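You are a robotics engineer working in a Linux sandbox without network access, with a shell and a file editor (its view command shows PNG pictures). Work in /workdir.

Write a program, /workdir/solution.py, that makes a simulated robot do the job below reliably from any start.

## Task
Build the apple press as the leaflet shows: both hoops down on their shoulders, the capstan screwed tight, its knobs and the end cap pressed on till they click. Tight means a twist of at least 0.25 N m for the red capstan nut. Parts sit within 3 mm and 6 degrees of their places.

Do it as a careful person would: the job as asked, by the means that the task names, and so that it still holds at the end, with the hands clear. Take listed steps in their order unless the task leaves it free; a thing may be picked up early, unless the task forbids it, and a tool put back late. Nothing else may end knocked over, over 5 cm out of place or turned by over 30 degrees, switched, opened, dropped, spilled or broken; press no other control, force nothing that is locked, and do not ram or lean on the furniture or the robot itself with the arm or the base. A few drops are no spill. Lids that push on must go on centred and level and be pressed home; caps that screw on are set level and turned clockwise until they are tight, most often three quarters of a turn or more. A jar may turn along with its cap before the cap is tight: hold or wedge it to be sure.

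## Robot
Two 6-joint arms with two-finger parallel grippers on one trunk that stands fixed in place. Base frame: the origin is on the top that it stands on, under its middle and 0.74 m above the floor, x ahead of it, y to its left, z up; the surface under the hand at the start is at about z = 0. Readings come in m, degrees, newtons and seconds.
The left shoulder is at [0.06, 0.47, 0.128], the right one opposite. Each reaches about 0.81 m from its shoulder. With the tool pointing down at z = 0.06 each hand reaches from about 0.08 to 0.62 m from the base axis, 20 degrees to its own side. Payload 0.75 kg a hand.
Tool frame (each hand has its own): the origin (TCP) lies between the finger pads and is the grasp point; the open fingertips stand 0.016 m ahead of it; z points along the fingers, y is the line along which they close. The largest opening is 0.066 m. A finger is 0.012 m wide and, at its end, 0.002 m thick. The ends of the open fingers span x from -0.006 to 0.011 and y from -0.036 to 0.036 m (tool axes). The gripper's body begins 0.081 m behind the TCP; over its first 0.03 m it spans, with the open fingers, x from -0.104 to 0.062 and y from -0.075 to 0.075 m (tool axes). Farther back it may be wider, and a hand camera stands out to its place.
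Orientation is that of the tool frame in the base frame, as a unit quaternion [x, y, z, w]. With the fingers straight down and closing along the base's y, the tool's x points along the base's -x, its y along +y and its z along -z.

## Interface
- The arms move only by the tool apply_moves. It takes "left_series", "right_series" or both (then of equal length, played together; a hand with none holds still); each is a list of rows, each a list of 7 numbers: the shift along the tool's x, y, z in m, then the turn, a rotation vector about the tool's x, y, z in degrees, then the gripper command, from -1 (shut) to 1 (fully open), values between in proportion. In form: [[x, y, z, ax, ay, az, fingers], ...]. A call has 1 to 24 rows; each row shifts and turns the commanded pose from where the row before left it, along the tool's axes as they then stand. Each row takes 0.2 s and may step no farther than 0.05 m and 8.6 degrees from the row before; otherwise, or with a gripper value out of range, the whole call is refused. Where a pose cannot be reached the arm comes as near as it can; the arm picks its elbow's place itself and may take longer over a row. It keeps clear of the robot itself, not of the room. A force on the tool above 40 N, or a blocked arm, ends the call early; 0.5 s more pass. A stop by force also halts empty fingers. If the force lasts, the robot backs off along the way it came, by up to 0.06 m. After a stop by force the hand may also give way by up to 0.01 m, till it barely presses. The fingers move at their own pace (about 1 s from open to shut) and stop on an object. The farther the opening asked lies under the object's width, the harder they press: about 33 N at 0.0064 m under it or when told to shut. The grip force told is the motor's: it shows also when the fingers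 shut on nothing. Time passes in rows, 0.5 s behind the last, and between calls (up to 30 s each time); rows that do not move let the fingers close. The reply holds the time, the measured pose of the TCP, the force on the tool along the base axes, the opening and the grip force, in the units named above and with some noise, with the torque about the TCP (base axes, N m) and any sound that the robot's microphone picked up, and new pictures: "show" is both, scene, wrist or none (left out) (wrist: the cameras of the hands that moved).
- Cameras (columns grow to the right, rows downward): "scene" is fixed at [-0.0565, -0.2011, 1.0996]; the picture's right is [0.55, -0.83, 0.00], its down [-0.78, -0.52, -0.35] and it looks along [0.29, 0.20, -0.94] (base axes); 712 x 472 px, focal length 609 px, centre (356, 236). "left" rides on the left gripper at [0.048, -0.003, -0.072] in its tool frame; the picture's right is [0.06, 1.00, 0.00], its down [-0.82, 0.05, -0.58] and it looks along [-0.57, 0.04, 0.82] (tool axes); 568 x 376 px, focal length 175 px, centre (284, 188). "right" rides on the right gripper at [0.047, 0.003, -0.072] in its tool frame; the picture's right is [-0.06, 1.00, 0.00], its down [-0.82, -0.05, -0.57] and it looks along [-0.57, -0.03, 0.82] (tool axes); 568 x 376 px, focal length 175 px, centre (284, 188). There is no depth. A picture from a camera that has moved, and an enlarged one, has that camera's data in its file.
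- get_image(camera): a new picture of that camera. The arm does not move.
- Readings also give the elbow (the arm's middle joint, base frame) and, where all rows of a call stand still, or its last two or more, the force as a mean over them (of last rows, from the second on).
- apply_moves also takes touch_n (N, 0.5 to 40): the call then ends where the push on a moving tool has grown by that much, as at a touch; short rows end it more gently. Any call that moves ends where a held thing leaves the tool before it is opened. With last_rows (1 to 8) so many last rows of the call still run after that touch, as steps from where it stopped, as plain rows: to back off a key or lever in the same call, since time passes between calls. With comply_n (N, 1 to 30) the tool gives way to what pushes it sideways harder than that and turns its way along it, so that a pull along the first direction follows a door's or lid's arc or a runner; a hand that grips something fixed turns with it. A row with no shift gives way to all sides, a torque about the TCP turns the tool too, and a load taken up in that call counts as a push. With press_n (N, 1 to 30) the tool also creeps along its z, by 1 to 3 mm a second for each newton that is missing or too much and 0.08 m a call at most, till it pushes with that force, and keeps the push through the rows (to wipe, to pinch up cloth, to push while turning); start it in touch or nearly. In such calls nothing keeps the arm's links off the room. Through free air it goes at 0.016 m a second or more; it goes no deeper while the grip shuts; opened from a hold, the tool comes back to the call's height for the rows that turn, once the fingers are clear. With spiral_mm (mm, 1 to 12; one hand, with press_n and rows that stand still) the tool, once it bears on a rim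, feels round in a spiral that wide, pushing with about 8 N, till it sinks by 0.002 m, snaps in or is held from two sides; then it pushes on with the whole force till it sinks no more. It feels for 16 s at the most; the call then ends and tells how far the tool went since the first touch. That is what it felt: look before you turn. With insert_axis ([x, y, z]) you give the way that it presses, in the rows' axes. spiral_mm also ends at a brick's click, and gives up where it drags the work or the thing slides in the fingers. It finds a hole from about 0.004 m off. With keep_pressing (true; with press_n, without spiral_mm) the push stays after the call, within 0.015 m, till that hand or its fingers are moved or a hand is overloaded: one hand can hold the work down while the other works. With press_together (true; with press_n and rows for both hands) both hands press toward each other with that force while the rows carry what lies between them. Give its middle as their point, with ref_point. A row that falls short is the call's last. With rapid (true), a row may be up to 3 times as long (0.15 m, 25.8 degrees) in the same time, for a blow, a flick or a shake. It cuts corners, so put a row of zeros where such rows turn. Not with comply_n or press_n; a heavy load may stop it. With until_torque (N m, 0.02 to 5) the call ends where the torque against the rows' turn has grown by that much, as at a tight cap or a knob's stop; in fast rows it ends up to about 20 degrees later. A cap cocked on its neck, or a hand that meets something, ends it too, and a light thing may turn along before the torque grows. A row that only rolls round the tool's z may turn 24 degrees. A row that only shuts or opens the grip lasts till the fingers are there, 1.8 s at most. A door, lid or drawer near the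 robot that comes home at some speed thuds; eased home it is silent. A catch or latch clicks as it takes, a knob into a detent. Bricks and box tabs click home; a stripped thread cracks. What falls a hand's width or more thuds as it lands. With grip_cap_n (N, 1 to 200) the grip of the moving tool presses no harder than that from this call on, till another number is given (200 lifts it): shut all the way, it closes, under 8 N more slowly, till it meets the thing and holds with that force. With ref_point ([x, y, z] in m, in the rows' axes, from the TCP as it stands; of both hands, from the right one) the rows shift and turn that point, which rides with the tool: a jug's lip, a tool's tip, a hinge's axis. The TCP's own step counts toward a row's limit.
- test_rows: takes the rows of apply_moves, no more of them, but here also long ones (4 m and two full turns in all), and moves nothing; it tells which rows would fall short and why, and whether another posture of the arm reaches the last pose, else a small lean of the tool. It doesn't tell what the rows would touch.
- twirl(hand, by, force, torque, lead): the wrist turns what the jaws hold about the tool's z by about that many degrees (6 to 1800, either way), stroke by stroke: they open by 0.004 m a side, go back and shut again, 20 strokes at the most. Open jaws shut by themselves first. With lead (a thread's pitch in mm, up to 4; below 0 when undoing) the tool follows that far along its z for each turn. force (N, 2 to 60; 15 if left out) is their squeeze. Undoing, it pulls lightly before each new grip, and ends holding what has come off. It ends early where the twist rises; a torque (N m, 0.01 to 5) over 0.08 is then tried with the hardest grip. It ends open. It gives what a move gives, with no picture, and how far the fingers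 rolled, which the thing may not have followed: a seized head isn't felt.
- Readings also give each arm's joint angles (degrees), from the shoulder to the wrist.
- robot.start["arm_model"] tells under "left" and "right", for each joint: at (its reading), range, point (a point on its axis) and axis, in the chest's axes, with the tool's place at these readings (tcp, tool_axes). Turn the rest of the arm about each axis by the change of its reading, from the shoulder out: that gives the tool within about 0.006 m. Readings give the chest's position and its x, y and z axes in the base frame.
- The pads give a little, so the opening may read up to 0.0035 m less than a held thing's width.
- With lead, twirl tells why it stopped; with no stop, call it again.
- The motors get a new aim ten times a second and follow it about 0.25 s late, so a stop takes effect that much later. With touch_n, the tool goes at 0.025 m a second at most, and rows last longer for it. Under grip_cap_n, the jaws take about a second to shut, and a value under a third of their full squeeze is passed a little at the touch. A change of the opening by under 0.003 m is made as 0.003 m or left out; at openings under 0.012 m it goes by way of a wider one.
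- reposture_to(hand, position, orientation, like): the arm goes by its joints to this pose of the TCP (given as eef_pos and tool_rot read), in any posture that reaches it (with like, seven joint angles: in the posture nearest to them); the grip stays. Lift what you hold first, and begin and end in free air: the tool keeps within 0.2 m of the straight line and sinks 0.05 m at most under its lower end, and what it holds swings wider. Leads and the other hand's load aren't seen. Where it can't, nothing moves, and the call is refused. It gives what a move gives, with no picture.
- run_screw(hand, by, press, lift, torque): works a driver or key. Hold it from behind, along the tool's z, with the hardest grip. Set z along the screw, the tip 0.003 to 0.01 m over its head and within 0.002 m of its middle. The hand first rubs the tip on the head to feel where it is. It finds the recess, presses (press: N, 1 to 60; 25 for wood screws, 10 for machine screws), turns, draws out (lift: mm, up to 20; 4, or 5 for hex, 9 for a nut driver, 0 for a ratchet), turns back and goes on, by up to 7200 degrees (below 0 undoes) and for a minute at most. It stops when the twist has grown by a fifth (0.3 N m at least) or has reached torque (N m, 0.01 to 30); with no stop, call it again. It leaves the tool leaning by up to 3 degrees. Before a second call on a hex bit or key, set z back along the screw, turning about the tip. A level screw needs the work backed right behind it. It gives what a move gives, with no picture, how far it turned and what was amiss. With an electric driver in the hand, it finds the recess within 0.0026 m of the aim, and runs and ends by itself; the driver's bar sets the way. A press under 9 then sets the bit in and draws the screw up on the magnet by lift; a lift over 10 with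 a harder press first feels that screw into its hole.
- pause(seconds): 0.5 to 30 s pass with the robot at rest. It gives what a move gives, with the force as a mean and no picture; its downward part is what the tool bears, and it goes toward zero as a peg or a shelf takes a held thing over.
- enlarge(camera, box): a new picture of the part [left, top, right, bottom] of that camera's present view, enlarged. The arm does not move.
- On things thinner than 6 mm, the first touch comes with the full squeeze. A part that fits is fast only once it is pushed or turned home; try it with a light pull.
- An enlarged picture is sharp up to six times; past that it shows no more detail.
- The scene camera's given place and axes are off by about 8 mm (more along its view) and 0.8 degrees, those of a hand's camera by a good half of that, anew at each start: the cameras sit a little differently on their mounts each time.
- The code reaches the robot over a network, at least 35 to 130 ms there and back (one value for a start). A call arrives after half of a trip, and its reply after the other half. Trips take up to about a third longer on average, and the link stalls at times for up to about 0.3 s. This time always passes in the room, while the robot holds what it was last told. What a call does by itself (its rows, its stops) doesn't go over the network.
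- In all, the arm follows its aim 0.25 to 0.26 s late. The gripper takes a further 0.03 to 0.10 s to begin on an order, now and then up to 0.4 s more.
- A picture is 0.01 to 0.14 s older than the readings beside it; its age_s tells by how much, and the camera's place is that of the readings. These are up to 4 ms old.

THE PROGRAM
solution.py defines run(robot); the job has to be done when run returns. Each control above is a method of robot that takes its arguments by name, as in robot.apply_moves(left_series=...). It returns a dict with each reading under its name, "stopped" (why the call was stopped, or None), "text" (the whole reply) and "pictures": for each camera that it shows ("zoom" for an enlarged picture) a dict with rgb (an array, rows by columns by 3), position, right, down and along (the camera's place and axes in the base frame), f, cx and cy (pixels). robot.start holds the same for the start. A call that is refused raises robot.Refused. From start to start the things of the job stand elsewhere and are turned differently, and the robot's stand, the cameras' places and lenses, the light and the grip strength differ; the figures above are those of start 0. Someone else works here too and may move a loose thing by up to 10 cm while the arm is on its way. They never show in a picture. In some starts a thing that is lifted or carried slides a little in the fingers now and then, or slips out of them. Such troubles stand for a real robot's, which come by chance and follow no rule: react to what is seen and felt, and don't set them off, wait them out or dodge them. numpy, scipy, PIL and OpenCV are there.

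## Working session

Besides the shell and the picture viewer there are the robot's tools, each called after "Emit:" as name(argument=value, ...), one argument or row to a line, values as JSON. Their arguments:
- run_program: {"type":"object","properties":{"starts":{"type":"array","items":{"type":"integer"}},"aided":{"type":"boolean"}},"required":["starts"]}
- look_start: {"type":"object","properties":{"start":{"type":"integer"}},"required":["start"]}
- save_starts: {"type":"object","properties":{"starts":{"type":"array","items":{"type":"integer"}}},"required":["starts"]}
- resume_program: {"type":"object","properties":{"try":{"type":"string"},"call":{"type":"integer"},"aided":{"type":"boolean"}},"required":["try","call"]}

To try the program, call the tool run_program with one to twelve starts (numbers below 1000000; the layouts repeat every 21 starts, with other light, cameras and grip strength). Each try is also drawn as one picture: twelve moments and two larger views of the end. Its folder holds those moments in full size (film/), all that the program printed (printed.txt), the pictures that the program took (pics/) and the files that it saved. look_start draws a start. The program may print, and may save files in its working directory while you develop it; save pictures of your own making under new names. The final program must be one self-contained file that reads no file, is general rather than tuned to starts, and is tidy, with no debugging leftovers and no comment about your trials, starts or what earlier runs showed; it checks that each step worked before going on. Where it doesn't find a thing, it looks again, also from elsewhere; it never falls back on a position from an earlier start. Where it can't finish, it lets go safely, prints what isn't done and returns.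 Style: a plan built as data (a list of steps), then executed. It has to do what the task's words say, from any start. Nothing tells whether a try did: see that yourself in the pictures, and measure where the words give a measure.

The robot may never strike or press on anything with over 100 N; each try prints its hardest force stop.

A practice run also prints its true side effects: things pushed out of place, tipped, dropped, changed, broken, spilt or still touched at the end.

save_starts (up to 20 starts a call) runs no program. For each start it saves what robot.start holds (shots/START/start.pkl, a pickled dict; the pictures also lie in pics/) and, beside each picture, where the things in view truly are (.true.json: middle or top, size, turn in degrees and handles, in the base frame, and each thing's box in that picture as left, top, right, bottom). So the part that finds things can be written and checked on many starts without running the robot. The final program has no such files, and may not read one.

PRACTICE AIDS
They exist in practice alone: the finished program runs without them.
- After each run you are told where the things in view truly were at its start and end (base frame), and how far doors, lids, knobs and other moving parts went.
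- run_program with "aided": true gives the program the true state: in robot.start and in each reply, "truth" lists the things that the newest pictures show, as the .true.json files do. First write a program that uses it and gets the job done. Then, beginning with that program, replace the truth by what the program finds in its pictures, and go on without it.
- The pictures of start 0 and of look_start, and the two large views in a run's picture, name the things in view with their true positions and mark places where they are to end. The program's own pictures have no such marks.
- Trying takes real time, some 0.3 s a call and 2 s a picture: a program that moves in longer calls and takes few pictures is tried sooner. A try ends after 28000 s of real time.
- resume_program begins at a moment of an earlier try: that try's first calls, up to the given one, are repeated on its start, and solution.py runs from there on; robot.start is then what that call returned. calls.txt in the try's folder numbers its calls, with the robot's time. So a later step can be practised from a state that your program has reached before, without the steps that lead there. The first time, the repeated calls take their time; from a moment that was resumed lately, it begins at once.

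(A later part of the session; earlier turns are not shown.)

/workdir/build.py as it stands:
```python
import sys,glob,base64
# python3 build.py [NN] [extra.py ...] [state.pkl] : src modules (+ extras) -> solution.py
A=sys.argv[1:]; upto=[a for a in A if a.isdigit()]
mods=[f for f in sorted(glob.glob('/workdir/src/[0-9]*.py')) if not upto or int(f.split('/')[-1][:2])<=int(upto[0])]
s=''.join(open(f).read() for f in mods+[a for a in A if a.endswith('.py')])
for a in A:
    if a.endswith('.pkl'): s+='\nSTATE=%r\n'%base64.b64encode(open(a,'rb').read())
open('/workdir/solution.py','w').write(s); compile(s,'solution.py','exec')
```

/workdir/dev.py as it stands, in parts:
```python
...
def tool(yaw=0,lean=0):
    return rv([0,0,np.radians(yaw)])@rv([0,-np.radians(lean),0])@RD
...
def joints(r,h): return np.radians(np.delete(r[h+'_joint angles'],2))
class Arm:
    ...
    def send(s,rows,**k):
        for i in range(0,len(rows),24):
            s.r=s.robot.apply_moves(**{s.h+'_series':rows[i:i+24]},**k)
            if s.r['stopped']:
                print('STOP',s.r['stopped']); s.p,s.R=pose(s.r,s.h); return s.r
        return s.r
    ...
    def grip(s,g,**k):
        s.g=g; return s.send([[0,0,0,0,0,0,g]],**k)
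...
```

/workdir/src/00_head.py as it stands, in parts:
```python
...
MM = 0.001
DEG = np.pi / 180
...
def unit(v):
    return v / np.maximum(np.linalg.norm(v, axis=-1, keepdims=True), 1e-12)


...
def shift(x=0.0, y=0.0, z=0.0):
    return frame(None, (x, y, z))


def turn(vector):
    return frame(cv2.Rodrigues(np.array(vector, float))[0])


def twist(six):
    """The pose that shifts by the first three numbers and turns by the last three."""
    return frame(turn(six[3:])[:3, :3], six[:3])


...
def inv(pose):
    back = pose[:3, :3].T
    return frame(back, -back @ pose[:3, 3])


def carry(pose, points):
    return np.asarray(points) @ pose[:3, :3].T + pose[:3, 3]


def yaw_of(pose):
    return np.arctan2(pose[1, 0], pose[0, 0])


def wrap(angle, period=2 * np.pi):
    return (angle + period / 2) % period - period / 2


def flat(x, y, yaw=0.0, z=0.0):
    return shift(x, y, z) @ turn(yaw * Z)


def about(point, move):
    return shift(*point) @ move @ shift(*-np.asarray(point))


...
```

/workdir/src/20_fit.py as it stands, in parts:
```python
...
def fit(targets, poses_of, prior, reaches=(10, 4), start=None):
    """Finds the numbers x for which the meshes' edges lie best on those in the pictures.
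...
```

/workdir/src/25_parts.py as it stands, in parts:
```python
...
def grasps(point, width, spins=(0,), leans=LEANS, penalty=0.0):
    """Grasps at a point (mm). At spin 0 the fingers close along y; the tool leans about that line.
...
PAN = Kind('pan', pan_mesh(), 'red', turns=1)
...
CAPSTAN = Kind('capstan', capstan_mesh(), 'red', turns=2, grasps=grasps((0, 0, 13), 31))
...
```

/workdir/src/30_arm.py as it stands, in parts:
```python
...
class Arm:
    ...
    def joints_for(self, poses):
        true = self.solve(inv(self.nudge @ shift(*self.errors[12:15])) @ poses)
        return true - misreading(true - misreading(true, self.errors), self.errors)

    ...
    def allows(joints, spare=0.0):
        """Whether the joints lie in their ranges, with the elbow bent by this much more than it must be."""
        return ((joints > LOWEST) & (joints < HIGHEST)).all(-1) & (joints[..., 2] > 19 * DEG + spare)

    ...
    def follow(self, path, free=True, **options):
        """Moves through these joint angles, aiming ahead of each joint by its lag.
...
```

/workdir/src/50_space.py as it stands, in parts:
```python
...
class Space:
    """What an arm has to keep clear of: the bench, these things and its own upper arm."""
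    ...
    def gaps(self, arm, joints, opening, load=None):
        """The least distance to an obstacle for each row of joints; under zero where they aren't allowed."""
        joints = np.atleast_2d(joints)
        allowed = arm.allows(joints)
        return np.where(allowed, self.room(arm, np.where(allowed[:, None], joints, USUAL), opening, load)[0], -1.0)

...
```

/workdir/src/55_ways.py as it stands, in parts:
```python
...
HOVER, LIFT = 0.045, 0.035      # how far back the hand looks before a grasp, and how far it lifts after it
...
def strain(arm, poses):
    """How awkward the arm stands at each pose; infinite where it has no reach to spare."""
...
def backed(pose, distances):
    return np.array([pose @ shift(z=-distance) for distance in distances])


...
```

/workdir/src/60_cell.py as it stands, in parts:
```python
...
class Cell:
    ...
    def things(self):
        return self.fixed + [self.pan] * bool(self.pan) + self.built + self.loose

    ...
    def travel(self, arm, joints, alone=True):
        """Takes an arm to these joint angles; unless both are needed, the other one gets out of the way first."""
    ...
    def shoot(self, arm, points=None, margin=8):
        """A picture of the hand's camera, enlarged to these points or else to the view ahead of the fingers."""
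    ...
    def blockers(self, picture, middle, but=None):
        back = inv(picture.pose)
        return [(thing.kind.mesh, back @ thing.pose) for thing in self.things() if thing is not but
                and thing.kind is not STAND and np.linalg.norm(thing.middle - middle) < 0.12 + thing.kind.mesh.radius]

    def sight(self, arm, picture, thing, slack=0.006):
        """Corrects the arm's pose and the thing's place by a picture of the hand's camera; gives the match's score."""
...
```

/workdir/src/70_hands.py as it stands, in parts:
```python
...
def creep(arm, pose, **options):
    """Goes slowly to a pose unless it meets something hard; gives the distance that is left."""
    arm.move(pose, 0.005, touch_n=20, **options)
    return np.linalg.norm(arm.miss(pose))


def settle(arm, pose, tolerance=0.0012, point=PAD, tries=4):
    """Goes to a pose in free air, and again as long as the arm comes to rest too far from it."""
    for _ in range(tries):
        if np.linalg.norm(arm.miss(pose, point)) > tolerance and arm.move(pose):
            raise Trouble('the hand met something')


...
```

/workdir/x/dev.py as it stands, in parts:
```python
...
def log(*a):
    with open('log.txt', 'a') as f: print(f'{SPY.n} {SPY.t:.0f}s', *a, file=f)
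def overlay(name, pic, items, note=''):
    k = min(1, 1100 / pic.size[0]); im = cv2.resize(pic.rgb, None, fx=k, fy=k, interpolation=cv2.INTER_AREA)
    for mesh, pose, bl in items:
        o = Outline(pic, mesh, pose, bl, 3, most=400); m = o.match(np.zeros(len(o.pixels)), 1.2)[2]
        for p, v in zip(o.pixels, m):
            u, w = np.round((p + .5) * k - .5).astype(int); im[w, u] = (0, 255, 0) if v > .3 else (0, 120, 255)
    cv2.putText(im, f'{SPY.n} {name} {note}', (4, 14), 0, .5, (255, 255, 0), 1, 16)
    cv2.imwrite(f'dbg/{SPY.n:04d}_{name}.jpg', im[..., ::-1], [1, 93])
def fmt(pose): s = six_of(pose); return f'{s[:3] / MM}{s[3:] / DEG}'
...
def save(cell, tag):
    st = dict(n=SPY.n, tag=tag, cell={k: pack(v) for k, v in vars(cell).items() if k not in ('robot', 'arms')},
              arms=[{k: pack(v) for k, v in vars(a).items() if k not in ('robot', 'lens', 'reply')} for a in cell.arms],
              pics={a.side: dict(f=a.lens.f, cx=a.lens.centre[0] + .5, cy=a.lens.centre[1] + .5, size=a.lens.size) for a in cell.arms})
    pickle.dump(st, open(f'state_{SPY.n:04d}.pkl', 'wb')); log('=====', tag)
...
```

```bash
cd /workdir && cat > x/e9.py <<'E'

def see_capstan(cell,arm,cap):
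    pic=cell.shoot(arm,np.vstack([carry(cell.pan.pose,PAN.mesh.points),carry(cap.pose,CAPSTAN.mesh.points)]),4); cell.sight(arm,pic,cell.pan,0.004)
    f=fit([(pic,CAPSTAN.mesh,pic.covers+cell.blockers(pic,cap.middle,cap))],lambda x:[inv(pic.pose)@cap.pose@twist(x)],[.001,.001,.003,.02,.02,.1],(30,14,6,3))
    cap.pose=cap.pose@twist(f.x); log('capstan',round(f.score,2),fmt(inv(cell.pan.pose)@cap.pose),'pan yaw',yaw_of(cell.pan.pose)/DEG); overlay('cap',pic,[(CAPSTAN.mesh,inv(pic.pose)@cap.pose,pic.covers)])
TURNS=np.arange(0,331,7.5)*DEG
def arc(cell,arm,tool):
    poses=np.array([about(cell.pan.pose[:3,3],turn(-a*Z))@tool for a in TURNS])
    ok=np.r_[strain(arm,poses)<4,False]
    return poses[:ok.argmin()]
def best_stroke(cell,cap):
    best=(-1,)
    for arm in cell.arms:
        for g in grasps((0,0,13),31,(0,180,-20,20,160,200),np.arange(-40,41,10)*DEG):
            poses=arc(cell,arm,cap.pose@g.pose); v=len(poses)*7.5-40*g.penalty
            if len(poses)>2 and v>best[0]:
                j=arm.joints_for(backed(poses[0],np.linspace(0,HOVER,4)))
                if Space(cell.things()).gaps(arm,j,.045).min()>.002: best=v,arm,g,len(poses)
    return best[1:]
def experiment(cell):
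    cap=cell.built[-1]
    for stroke in range(14):
        arm,g,n=best_stroke(cell,cap); log('stroke',arm.side,n,g.penalty)
        arm.fingers=.045; cell.travel(arm,arm.joints_for(cap.pose@g.pose@shift(z=-HOVER))); see_capstan(cell,arm,cap)
        pose=cap.pose@g.pose; settle(arm,pose@shift(z=-.6*HOVER),.0025,tries=2); creep(arm,pose); arm.grip(0)
        start=arm.tool(); poses=arc(cell,arm,start); poses=np.array([shift(z=-.003*min(1,k/3)-.003*k/48)@p for k,p in enumerate(poses)])
        stopped=arm.follow(arm.joints_for(poses[1:]),free=False,until_torque=.4)
        move=arm.tool()@inv(start); log('turned',yaw_of(move)/DEG%360-360,'down',(arm.tool()-start)[2,3]/MM,stopped)
        cap.pose=about(cell.pan.pose[:3,3],flat(0,0,yaw_of(move),-.003*len(poses)/48))@cap.pose
        if stopped:
            save(cell,'stopped'); arm.send([arm.aim]*3); see_capstan(cell,arm,cap); break
        arm.grip(.045); arm.move(shift(z=.03)@arm.tool()@shift(z=-.005)) if arm.allows(arm.joints_for(shift(z=.03)@arm.tool())) else arm.move(shift(z=.02)@shift(*unit(arm.shoulder-arm.tool()[:3,3])*.005)@arm.tool())
E
python3 build.py x/dev.py x/e9.py runs/025_start0/state_0592.pkl
```

```text
(no output)
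```

Emit:
resume_program(
  try="025_start0",
  call=592,
  aided=true,
)

```text
start 0: the program ran to its end; ended at 1235 s after 88 calls; force stops 0; side effects: ap capstan is still touched; picture: runs/026_start0/film.png
truly, at the start (base frame, m): red press pan middle [0.336, -0.022, 0.086], turned -89.0 degrees; oak stave middle [0.291, 0.377, 0.049], turned -13.0 degrees; oak stave middle [0.496, 0.286, 0.049], turned 32.0 degrees; oak stave middle [0.088, 0.23, 0.049], turned -15.0 degrees; oak stave middle [0.067, 0.296, 0.049], turned -106.0 degrees; oak stave middle [0.506, 0.059, 0.049], turned -46.0 degrees; oak stave middle [0.443, 0.221, 0.049], turned 20.0 degrees; oak stave middle [0.437, 0.367, 0.049], turned -173.0 degrees; oak stave middle [0.089, 0.177, 0.049], turned 21.0 degrees; steel drain plate middle [0.392, -0.188, 0.009], turned -73.0 degrees; black hoop middle [0.193, -0.344, 0.009], turned -8.0 degrees; silver hoop middle [0.601, 0.279, 0.007], turned 1.0 degrees; wooden press plate middle [0.164, 0.034, 0.014], turned -90.0 degrees; round beech block middle [0.399, 0.153, 0.014], turned -130.0 degrees; round beech block middle [0.52, 0.153, 0.014], turned 174.0 degrees; brass thrust washer middle [0.316, -0.403, 0.005], turned -103.0 degrees
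truly, at the end (base frame, m): red press pan middle [0.336, -0.022, 0.086], turned -89.0 degrees; oak stave middle [0.403, -0.021, 0.075], turned -89.0 degrees; oak stave middle [0.291, -0.023, 0.075], turned 91.0 degrees; oak stave middle [0.347, -0.078, 0.075], turned -179.0 degrees; oak stave middle [0.385, 0.017, 0.075], turned -44.0 degrees; oak stave middle [0.346, 0.033, 0.075], turned 1.0 degrees; oak stave middle [0.308, -0.062, 0.075], turned 136.0 degrees; oak stave middle [0.307, 0.017, 0.075], turned 47.0 degrees; oak stave middle [0.387, -0.061, 0.075], turned -134.0 degrees; steel drain plate middle [0.347, -0.022, 0.035], turned -63.0 degrees; black hoop middle [0.346, -0.023, 0.067], turned -6.0 degrees; silver hoop middle [0.347, -0.021, 0.107], turned 16.0 degrees; wooden press plate middle [0.347, -0.023, 0.058], turned -121.0 degrees; round beech block middle [0.347, -0.021, 0.114], turned -159.0 degrees; round beech block middle [0.346, -0.022, 0.086], turned 154.0 degrees; brass thrust washer middle [0.348, -0.022, 0.132], turned -123.0 degrees
```

```bash
cd /workdir; cut -c1-250 runs/026_start0/log.txt | grep -v -E "gauge|sight|miss"
```

```text
592 1007s stroke right 36 0.1264790694742372
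593 1013s   apply r n=24  p=[337.3 -28.9 252.8] F=[-2.8 -3.1 -1.3] T=[-0.05 -0.01 -0.08] o=45.2 
594 1016s   apply r n=10  p=[342.  -19.5 221.4] F=[-0.1  1.2  0.4] T=[-0.01  0.07 -0.06] o=45.2 
595 1016s capstan 0.55 [ -0.79   0.05 145.79][ -0.28   0.48 -40.52] pan yaw -0.1976170210862307
596 1018s   apply r n=5  p=[343.  -19.7 200.3] F=[-2.8 -5.4 -2.7] T=[0.07 0.03 0.04] o=45.2 
597 1019s   apply r n=4  p=[341.2 -18.1 198.7] F=[-3.2 -6.5 -3.3] T=[ 0.1  -0.03  0.04] o=45.2 
598 1022s   apply r n=9 {'touch_n': 20} p=[342.  -16.9 165.6] F=[2.7 5.2 0.7] T=[ 0.03  0.   -0.01] o=45.2 
599 1023s   apply r n=1  p=[341.4 -17.9 166. ] F=[-2.82 -3.94 -3.06] T=[ 0.34 -0.16 -0.02] o=31.6 
600 1028s   apply r n=24 {'until_torque': 0.4} p=[349.9 -21.7 165.2] F=[5.3 8.3 4.2] T=[-0.39  0.17  0.11] o=31.6 
601 1031s   apply r n=11 {'until_torque': 0.4} p=[344.5 -24.5 164.6] F=[-5.1 -9.1  0.2] T=[0.11 0.03 0.15] o=31.6 
601 1031s turned -262.21991295279474 down -1.5090994687835535 None
602 1032s   apply r n=1  p=[344.8 -24.  161.4] F=[-4.43 -7.19 -1.37] T=[-0.04 -0.02  0.02] o=44.4 
603 1034s   apply r n=6  p=[344.  -25.4 198.8] F=[-3.4 -6.5 -3.3] T=[ 0.1   0.01 -0.04] o=44.4 
603 1034s stroke right 44 0.1264790694742372
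604 1040s   apply r n=24  p=[340.7 -27.1 237.9] F=[-1.8 -2.7 -3.4] T=[ 0.02 -0.04 -0.05] o=44.4 
605 1046s   apply r n=24  p=[343.  -20.6 214.2] F=[1.7 2.3 2.1] T=[-0.03  0.04 -0.06] o=44.4 
606 1047s   apply r n=2  p=[342.3 -22.1 218.4] F=[-0.3  0.4  1.1] T=[-0.04  0.08  0.01] o=44.4 
607 1047s capstan 0.53 [ -0.26  -0.23 145.22][ 0.08 -0.53 56.93] pan yaw -0.11180951071655179
608 1049s   apply r n=5  p=[342.1 -22.4 197.8] F=[-3.5 -4.6 -3. ] T=[ 0.02 -0.07  0.  ] o=44.4 
609 1051s   apply r n=9 {'touch_n': 20} p=[342.4 -23.7 173.1] F=[-3.  -6.3 -3.1] T=[0.02 0.   0.01] o=44.4 
610 1052s   apply r n=1  p=[341.7 -22.8 173.7] F=[-3.44 -5.88 -1.15] T=[ 0.06 -0.06 -0.02] o=31.6 
611 1058s   apply r n=24 {'until_torque': 0.4} p=[349.9 -16.7 172.2] F=[4.1 5.2 0.2] T=[ 0.07 -0.12  0.11] o=31.3 
612 1062s   apply r n=19 {'until_torque': 0.4} p=[344.4 -24.7 171.4] F=[ 1.3  1.9 -0.1] T=[0.16 0.12 0.11] o=31.3 
612 1062s turned -322.3568223209416 down -2.368509797774143 None
613 1064s   apply r n=1  p=[344.  -25.9 171.4] F=[ 0.85  0.67 -1.11] T=[ 0.05 -0.01  0.08] o=45.5 
614 1065s   apply r n=6  p=[343.7 -25.9 207.1] F=[2.  2.7 0.9] T=[-0.07 -0.03 -0.03] o=45.5 
614 1065s stroke right 30 0.1264790694742372
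615 1071s   apply r n=24  p=[344.5 -19.8 209.9] F=[-3.8 -4.8 -1.9] T=[-0.03  0.05 -0.04] o=45.5 
616 1074s   apply r n=11  p=[345.  -17.1 208. ] F=[3.3 4.7 1.6] T=[ 0.   -0.03 -0.01] o=45.5 
617 1074s capstan 0.58 [ -0.4    0.28 143.54][-0.06  0.49 96.08] pan yaw -0.1869290501564273
618 1076s   apply r n=5  p=[344.3 -16.1 191.8] F=[ 1.2  0.1 -0.7] T=[ 0.01 -0.05 -0.02] o=45.5 
619 1078s   apply r n=4  p=[345.1 -15.4 191.5] F=[5.  9.2 1.9] T=[-0.07  0.    0.  ] o=45.5 
620 1080s   apply r n=8 {'touch_n': 20} p=[344.2 -18.3 169.2] F=[-1.7 -5.  -2.4] T=[ 0.06  0.01 -0.01] o=45.5 
621 1081s   apply r n=1  p=[344.8 -17.5 169.3] F=[0.51 0.4  0.1 ] T=[-0.09  0.02  0.02] o=31.6 
622 1086s   apply r n=24 {'until_torque': 0.4} p=[346.8 -22.  168.2] F=[2.6 2.9 2. ] T=[-0.05  0.32  0.09] o=31.6 
623 1088s   apply r n=5 {'until_torque': 0.4} p=[345.1 -22.2 168.2] F=[4.9 6.  4.7] T=[-0.12  0.25  0.11] o=31.6 
623 1088s turned -217.2946892794502 down -1.2625287306229915 None
624 1089s   apply r n=1  p=[345.5 -22.  168.2] F=[4.21 6.29 2.11] T=[ 0.   -0.02 -0.01] o=45.5 
625 1091s   apply r n=6  p=[345.3 -22.8 203.4] F=[2.  3.4 1.6] T=[-0.03  0.03  0.  ] o=45.5 
625 1091s stroke right 44 0.1264790694742372
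626 1097s   apply r n=24  p=[343.9 -23.2 206.5] F=[-1.9 -3.2 -1.1] T=[-0.02  0.02 -0.05] o=45.5 
627 1102s   apply r n=24  p=[342.5 -23.4 211.9] F=[-1.2 -1.1 -1.3] T=[ 0.08  0.01 -0.06] o=45.5 
628 1102s capstan 0.49 [ -0.42  -0.14 142.28][   0.36    0.25 -121.4 ] pan yaw -0.10322678667758572
629 1104s   apply r n=5  p=[341.9 -24.2 193.4] F=[-3.3 -5.6 -2.9] T=[0.07 0.02 0.02] o=45.5 
630 1106s   apply r n=4  p=[342.1 -22.2 191.5] F=[3.2 5.1 2.5] T=[-0.01  0.05 -0.01] o=45.5 
631 1108s   apply r n=8 {'touch_n': 20} p=[342.1 -23.5 161.3] F=[1.7 4.4 1.7] T=[-0.04 -0.02 -0.06] o=45.5 
632 1109s   apply r n=1  p=[340.8 -24.  161.3] F=[1.18 2.05 1.58] T=[-0.15  0.08 -0.03] o=31.6 
633 1115s   apply r n=24 {'until_torque': 0.4} p=[350.9 -15.8 160.1] F=[ 6.  10.9  6.4] T=[-0.12  0.09  0.11] o=31.6 
634 1119s   apply r n=19 {'until_torque': 0.4} p=[344.2 -26.3 158.9] F=[6.2 8.  4.7] T=[ 0.06 -0.15  0.12] o=31.3 
634 1119s turned -321.9808415554415 down -2.4557363261595855 None
635 1120s   apply r n=1  p=[342.7 -27.8 158.2] F=[3.19 4.51 1.98] T=[ 0.03 -0.05  0.06] o=45.5 
636 1122s   apply r n=6  p=[340.3 -31.1 190.2] F=[-4.7 -7.3 -3. ] T=[0.05 0.   0.03] o=45.5 
636 1122s stroke right 30 0.1264790694742372
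637 1128s   apply r n=24  p=[340.9 -24.1 210.4] F=[-3.7 -7.5 -2.6] T=[-0.03  0.02 -0.05] o=45.5 
638 1131s   apply r n=12  p=[342.5 -19.6 204.1] F=[-2.2 -3.6 -1.6] T=[ 0.05  0.01 -0.06] o=45.5 
639 1131s capstan 0.55 [ -0.2    0.23 141.25][ -0.79  -0.48 -81.32] pan yaw -0.1745813133639222
640 1133s   apply r n=4  p=[344.4 -16.6 186.9] F=[ 0.6  1.3 -1.1] T=[ 0.   -0.04  0.01] o=45.5 
641 1134s   apply r n=4  p=[343.2 -16.8 186.5] F=[-2.9 -3.1 -2.9] T=[ 0.   -0.08 -0.03] o=45.5 
642 1137s   apply r n=8 {'touch_n': 20} p=[342.5 -18.1 160.9] F=[-2.1 -2.2 -1.6] T=[ 0.03 -0.04 -0.02] o=45.5 
643 1138s   apply r n=1  p=[344.3 -17.3 161. ] F=[-1.6 -2.3 -2.3] T=[ 0.36 -0.18  0.06] o=31.6 
644 1144s   apply r n=24 {'until_torque': 0.4} p=[347.  -22.6 159.4] F=[ 7.1 10.3  6.7] T=[-0.2  0.3  0.1] o=31.6 
645 1145s   apply r n=5 {'until_torque': 0.4} p=[345.1 -22.9 159.3] F=[ 6.4 10.1  5.1] T=[ 0.02 -0.09  0.11] o=31.6 
645 1145s turned -217.19667453442344 down -1.9705102199114588 None
646 1146s   apply r n=1  p=[344.7 -25.2 155.9] F=[4.44 6.02 2.34] T=[ 0.08 -0.01  0.06] o=45.5 
647 1148s   apply r n=6  p=[343.4 -26.2 183.5] F=[3.5 6.2 2.1] T=[-0.04  0.03 -0.02] o=45.5 
647 1148s stroke right 44 0.1264790694742372
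648 1154s   apply r n=24  p=[341.4 -27.6 186.1] F=[-4.4 -7.1 -3.2] T=[ 0.01 -0.02 -0.05] o=45.5 
649 1159s   apply r n=24  p=[341.  -26.  199.7] F=[-4.1 -6.1 -2.7] T=[ 0.03 -0.02 -0.07] o=45.5 
650 1162s   apply r n=8  p=[340.8 -23.7 200.8] F=[5.3 9.  3.4] T=[-0.01 -0.02 -0.01] o=45.5 
651 1162s capstan 0.47 [ -0.16   0.01 140.47][ 0.43 -1.07 60.64] pan yaw -0.04130215006140183
652 1163s   apply r n=4  p=[342.1 -23.  188.3] F=[1.5 2.7 1. ] T=[-0.02 -0.03 -0.01] o=45.5 
653 1165s   apply r n=4  p=[340.6 -25.  186.2] F=[-2.9 -5.2 -2. ] T=[ 0.05 -0.01 -0.01] o=45.5 
654 1167s   apply r n=8 {'touch_n': 20} p=[341.5 -23.9 158.9] F=[-1.1 -2.8 -1.3] T=[ 0.02 -0.1  -0.04] o=45.5 
655 1168s   apply r n=1  p=[341.  -23.9 158.9] F=[-0.65 -1.31 -0.68] T=[0.18 0.12 0.02] o=31.6 
656 1174s   apply r n=24 {'until_torque': 0.4} p=[350.3 -15.7 157.5] F=[5.6 9.4 6.8] T=[-0.08 -0.03  0.09] o=31.3 
657 1178s   apply r n=19 {'until_torque': 0.4} p=[344.4 -25.9 156. ] F=[ 6.9 10.1  5.8] T=[-0.06  0.16  0.12] o=31.3 
657 1178s turned -322.1827826299394 down -2.9656374788612214 None
658 1179s   apply r n=1  p=[343.6 -28.5 154.1] F=[3.69 5.08 2.54] T=[ 0.06 -0.01  0.06] o=45.5 
659 1181s   apply r n=6  p=[341.1 -31.9 181.6] F=[-1.  -2.2 -1.3] T=[ 0.04  0.05 -0.03] o=45.5 
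659 1181s stroke right 30 0.1264790694742372
660 1187s   apply r n=24  p=[341.2 -25.9 186.3] F=[-5.1 -7.8 -2.9] T=[ 0.07  0.06 -0.07] o=45.5 
661 1191s   apply r n=19  p=[343.3 -20.  197.4] F=[4.8 6.5 4.3] T=[-0.01  0.02 -0.01] o=45.5 
662 1191s capstan 0.53 [ -0.37   0.3  138.65][ -0.2    0.52 101.51] pan yaw -0.15442810042233207
663 1193s   apply r n=4  p=[344.4 -16.2 183.6] F=[4.7 6.9 2.1] T=[-0.02  0.06  0.03] o=45.5 
664 1194s   apply r n=4  p=[343.5 -16.  180.8] F=[4.  7.7 2.6] T=[-0.04 -0.03 -0.01] o=45.5 
665 1197s   apply r n=7 {'touch_n': 20} p=[342.5 -17.5 154.9] F=[-0.3 -2.4 -1.1] T=[ 0.01 -0.1   0.01] o=45.5 
666 1198s   apply r n=1  p=[344.  -17.1 157.5] F=[-0.48 -0.93  0.09] T=[ 0.09 -0.31  0.  ] o=31.6 
667 1204s   apply r n=24 {'until_torque': 0.4} p=[347.1 -22.8 155.8] F=[4.1 5.3 6.7] T=[-0.07  0.15  0.09] o=31.6 
668 1205s   apply r n=6 {'until_torque': 0.4} p=[344.9 -23.3 155.4] F=[-0.1 -1.7  0. ] T=[ 0.07 -0.13  0.13] o=31.6 
668 1205s turned -224.5512046836406 down -2.289535443300877 None
669 1206s   apply r n=1  p=[343.9 -23.8 155.2] F=[-0.09 -0.72  0.68] T=[ 0.03 -0.06  0.03] o=45.5 
670 1208s   apply r n=6  p=[342.5 -24.8 181.4] F=[-0.9 -2.1 -1.5] T=[-0.05 -0.03  0.  ] o=45.5 
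670 1208s stroke right 44 0.1264790694742372
671 1214s   apply r n=24  p=[342.1 -23.5 178.5] F=[-2.  -3.8 -1.4] T=[ 0.   -0.01 -0.07] o=45.5 
672 1220s   apply r n=24  p=[342.7 -22.5 191.1] F=[-0.4  0.9  0.4] T=[-0.04  0.   -0.07] o=45.5 
673 1222s   apply r n=9  p=[342.8 -21.7 191.8] F=[5.8 8.2 2.3] T=[-0.01  0.04 -0.03] o=45.5 
674 1222s capstan 0.51 [ -0.39   0.   137.3 ][   0.82    0.45 -123.76] pan yaw -0.008987411137840578
675 1225s   apply r n=9 {'touch_n': 20} p=[343.2 -22.7 153.7] F=[3.  6.1 1.6] T=[-0.02  0.09 -0.02] o=45.5 
676 1226s   apply r n=1  p=[342.9 -22.3 153.6] F=[3.14 4.35 0.79] T=[0.06 0.19 0.02] o=31.6 
677 1232s   apply r n=24 {'until_torque': 0.4} p=[348.8 -17.8 152.9] F=[-1.1 -2.9 11.2] T=[-0.1  -0.08  0.16] o=31.6 
678 1234s   apply r n=19 {'until_torque': 0.4} p=[348.5 -20.5 152.4] F=[ 0.1 -0.1 -0.3] T=[-0.08  0.07 -0.6 ] o=30.7 stopped in row 7 (right hand): the torque grew by the amount asked; the commanded pose is now the measured one
678 1234s turned -224.2567960803801 down -1.1684294053774802 stopped in row 7 (right hand): the torque grew by the amount asked; the commanded pose is now the measured one
678 1234s ===== stopped
679 1235s   apply r n=3  p=[348.5 -20.4 152.3] F=[-0.97 -0.56 -0.14] T=[ 0.16 -0.01 -0.29] o=30.4 
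680 1235s capstan 0.24 [ -0.03  -0.31 136.47][-0.57 -0.24 21.36] pan yaw 0.08759716900491803
680 1235s cpu 6.205500249
```

```bash
cd /workdir && cat > x/e10.py <<'E'
def experiment(cell):
    arm=cell.arms[1]; cap=cell.built[-1]; arm.fingers=0; q0=arm.joints.copy(); y0=yaw_of(arm.tool())
    def look():
        pic=cell.shoot(arm,np.vstack([carry(cell.pan.pose,PAN.mesh.points),carry(cap.pose,CAPSTAN.mesh.points)]),4); cell.sight(arm,pic,cell.pan,0.002)
        fs=[(fit([(pic,CAPSTAN.mesh,pic.covers+cell.blockers(pic,cap.middle,cap))],lambda x:[inv(pic.pose)@cap.pose@turn(a*DEG*Z)@twist(x)],[.001,.001,.002,.02,.02,.1],(30,14,6,3)),a) for a in (-10,0,10,20)]
        f,a=max(fs,key=lambda p:p[0].score); cap.pose=cap.pose@turn(a*DEG*Z)@twist(f.x); overlay('cap',pic,[(CAPSTAN.mesh,inv(pic.pose)@cap.pose,pic.covers)])
        return f'{f.score:.2f} cap {yaw_of(inv(cell.pan.pose)@cap.pose)/DEG:.1f} z {cap.pose[2,3]/MM:.1f} pan {yaw_of(cell.pan.pose)/DEG:.1f}'
    log('XX',look())
    for step,n in ((1.5,8),(-1.5,16),(1.5,16)):
        for k in range(n):
            a=arm.aim+np.r_[0,0,0,0,0,step*DEG]; arm.send([a,a,a])
            log('XX',f'aim {(arm.aim-q0)[5]/DEG:.1f} yaw {wrap(yaw_of(arm.tool())-y0)/DEG:.1f} Tz {arm.torque[2]:.2f}',look() if k%2 else '')
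E
python3 build.py x/dev.py x/e10.py runs/026_start0/state_0678.pkl
```

```text
(no output)
```

Emit:
resume_program(
  try="026_start0",
  call=678,
  aided=true,
)

```text
start 0: the program ran to its end; ended at 1293 s after 61 calls; force stops 0; side effects: ap capstan is still touched; picture: runs/027_start0/film.png
truly, at the start (base frame, m): red press pan middle [0.336, -0.022, 0.086], turned -89.0 degrees; oak stave middle [0.291, 0.377, 0.049], turned -13.0 degrees; oak stave middle [0.496, 0.286, 0.049], turned 32.0 degrees; oak stave middle [0.088, 0.23, 0.049], turned -15.0 degrees; oak stave middle [0.067, 0.296, 0.049], turned -106.0 degrees; oak stave middle [0.506, 0.059, 0.049], turned -46.0 degrees; oak stave middle [0.443, 0.221, 0.049], turned 20.0 degrees; oak stave middle [0.437, 0.367, 0.049], turned -173.0 degrees; oak stave middle [0.089, 0.177, 0.049], turned 21.0 degrees; steel drain plate middle [0.392, -0.188, 0.009], turned -73.0 degrees; black hoop middle [0.193, -0.344, 0.009], turned -8.0 degrees; silver hoop middle [0.601, 0.279, 0.007], turned 1.0 degrees; wooden press plate middle [0.164, 0.034, 0.014], turned -90.0 degrees; round beech block middle [0.399, 0.153, 0.014], turned -130.0 degrees; round beech block middle [0.52, 0.153, 0.014], turned 174.0 degrees; brass thrust washer middle [0.316, -0.403, 0.005], turned -103.0 degrees
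truly, at the end (base frame, m): red press pan middle [0.336, -0.022, 0.086], turned -89.0 degrees; oak stave middle [0.403, -0.022, 0.075], turned -89.0 degrees; oak stave middle [0.291, -0.023, 0.075], turned 91.0 degrees; oak stave middle [0.347, -0.078, 0.075], turned -179.0 degrees; oak stave middle [0.385, 0.017, 0.075], turned -44.0 degrees; oak stave middle [0.346, 0.033, 0.075], turned 1.0 degrees; oak stave middle [0.308, -0.062, 0.075], turned 136.0 degrees; oak stave middle [0.307, 0.017, 0.075], turned 47.0 degrees; oak stave middle [0.387, -0.061, 0.075], turned -134.0 degrees; steel drain plate middle [0.347, -0.022, 0.035], turned -63.0 degrees; black hoop middle [0.346, -0.023, 0.067], turned -6.0 degrees; silver hoop middle [0.347, -0.021, 0.107], turned 16.0 degrees; wooden press plate middle [0.347, -0.023, 0.058], turned -122.0 degrees; round beech block middle [0.347, -0.021, 0.114], turned -159.0 degrees; round beech block middle [0.346, -0.022, 0.086], turned 154.0 degrees; brass thrust washer middle [0.348, -0.022, 0.132], turned -124.0 degrees
```

```bash
cd /workdir; grep -E "XX|sound|crack|click" runs/027_start0/log.txt | cut -c1-250; ls runs/027_start0
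```

```text
679 1234s XX 0.53 cap 24.4 z 135.9 pan -0.1
680 1236s XX aim 1.6 yaw 0.4 Tz 0.08 
682 1237s XX aim 3.1 yaw -0.5 Tz 0.52 0.54 cap 25.0 z 135.9 pan -0.1
683 1239s XX aim 4.6 yaw -1.0 Tz 0.87 
685 1240s XX aim 6.1 yaw -3.5 Tz 0.36 0.53 cap 22.2 z 135.6 pan 0.0
686 1242s XX aim 7.6 yaw -5.0 Tz 0.34 
688 1243s XX aim 9.1 yaw -5.8 Tz 0.83 0.54 cap 19.8 z 135.7 pan 0.1
689 1244s XX aim 10.6 yaw -6.3 Tz 1.33 
691 1246s XX aim 12.1 yaw -7.6 Tz 1.45 0.53 cap 18.3 z 135.6 pan 0.2
692 1247s XX aim 10.6 yaw -7.8 Tz 0.67 
694 1249s XX aim 9.1 yaw -7.8 Tz 0.16 0.52 cap 17.9 z 135.5 pan 0.1
695 1250s XX aim 7.6 yaw -6.9 Tz -0.31 
697 1252s XX aim 6.1 yaw -6.2 Tz -0.63 0.53 cap 18.0 z 136.2 pan 0.1
698 1253s XX aim 4.6 yaw -4.3 Tz -0.56 
700 1254s XX aim 3.1 yaw -3.0 Tz -0.55 0.54 cap 17.6 z 138.3 pan 0.5
701 1256s XX aim 1.6 yaw -1.3 Tz -0.50 
703 1257s XX aim 0.1 yaw 0.3 Tz -0.46 0.52 cap 17.6 z 138.7 pan 0.5
704 1259s XX aim -1.4 yaw 1.9 Tz -0.44 
706 1260s XX aim -2.9 yaw 3.4 Tz -0.40 0.55 cap 17.7 z 138.7 pan 0.5
707 1262s XX aim -4.4 yaw 5.0 Tz -0.43 
709 1263s XX aim -5.9 yaw 6.5 Tz -0.36 0.56 cap 17.9 z 138.9 pan 0.5
710 1265s XX aim -7.4 yaw 8.3 Tz -0.35 
712 1266s XX aim -8.9 yaw 10.0 Tz -0.32 0.53 cap 18.2 z 138.8 pan 0.5
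713 1268s XX aim -10.4 yaw 11.2 Tz -0.27 
715 1269s XX aim -11.9 yaw 12.6 Tz -0.26 0.55 cap 18.0 z 139.2 pan 0.5
716 1271s XX aim -10.4 yaw 12.7 Tz 0.20 
718 1272s XX aim -8.9 yaw 11.4 Tz 0.32 0.52 cap 17.9 z 140.1 pan 0.5
719 1274s XX aim -7.4 yaw 10.2 Tz 0.36 
721 1275s XX aim -5.9 yaw 8.7 Tz 0.30 0.54 cap 18.2 z 139.0 pan 0.5
722 1277s XX aim -4.4 yaw 7.0 Tz 0.27 
724 1278s XX aim -2.9 yaw 5.2 Tz 0.21 0.56 cap 18.1 z 138.9 pan 0.5
725 1280s XX aim -1.4 yaw 3.9 Tz 0.16 
727 1281s XX aim 0.1 yaw 2.3 Tz 0.11 0.54 cap 18.1 z 138.7 pan 0.5
728 1282s XX aim 1.6 yaw 0.7 Tz 0.14 
730 1284s XX aim 3.1 yaw -1.1 Tz 0.13 0.52 cap 18.1 z 138.8 pan 0.5
731 1285s XX aim 4.6 yaw -2.3 Tz 0.08 
733 1287s XX aim 6.1 yaw -4.3 Tz 0.03 0.52 cap 18.3 z 138.5 pan 0.5
734 1288s XX aim 7.6 yaw -5.1 Tz 0.20 
736 1290s XX aim 9.1 yaw -6.2 Tz 0.55 0.51 cap 18.1 z 138.2 pan 0.5
737 1291s XX aim 10.6 yaw -6.8 Tz 1.15 
739 1292s XX aim 12.1 yaw -7.5 Tz 1.40 0.50 cap 17.5 z 137.9 pan 0.5
calls.txt
dbg
film
film.png
log.txt
pics
printed.txt
solution.py
```

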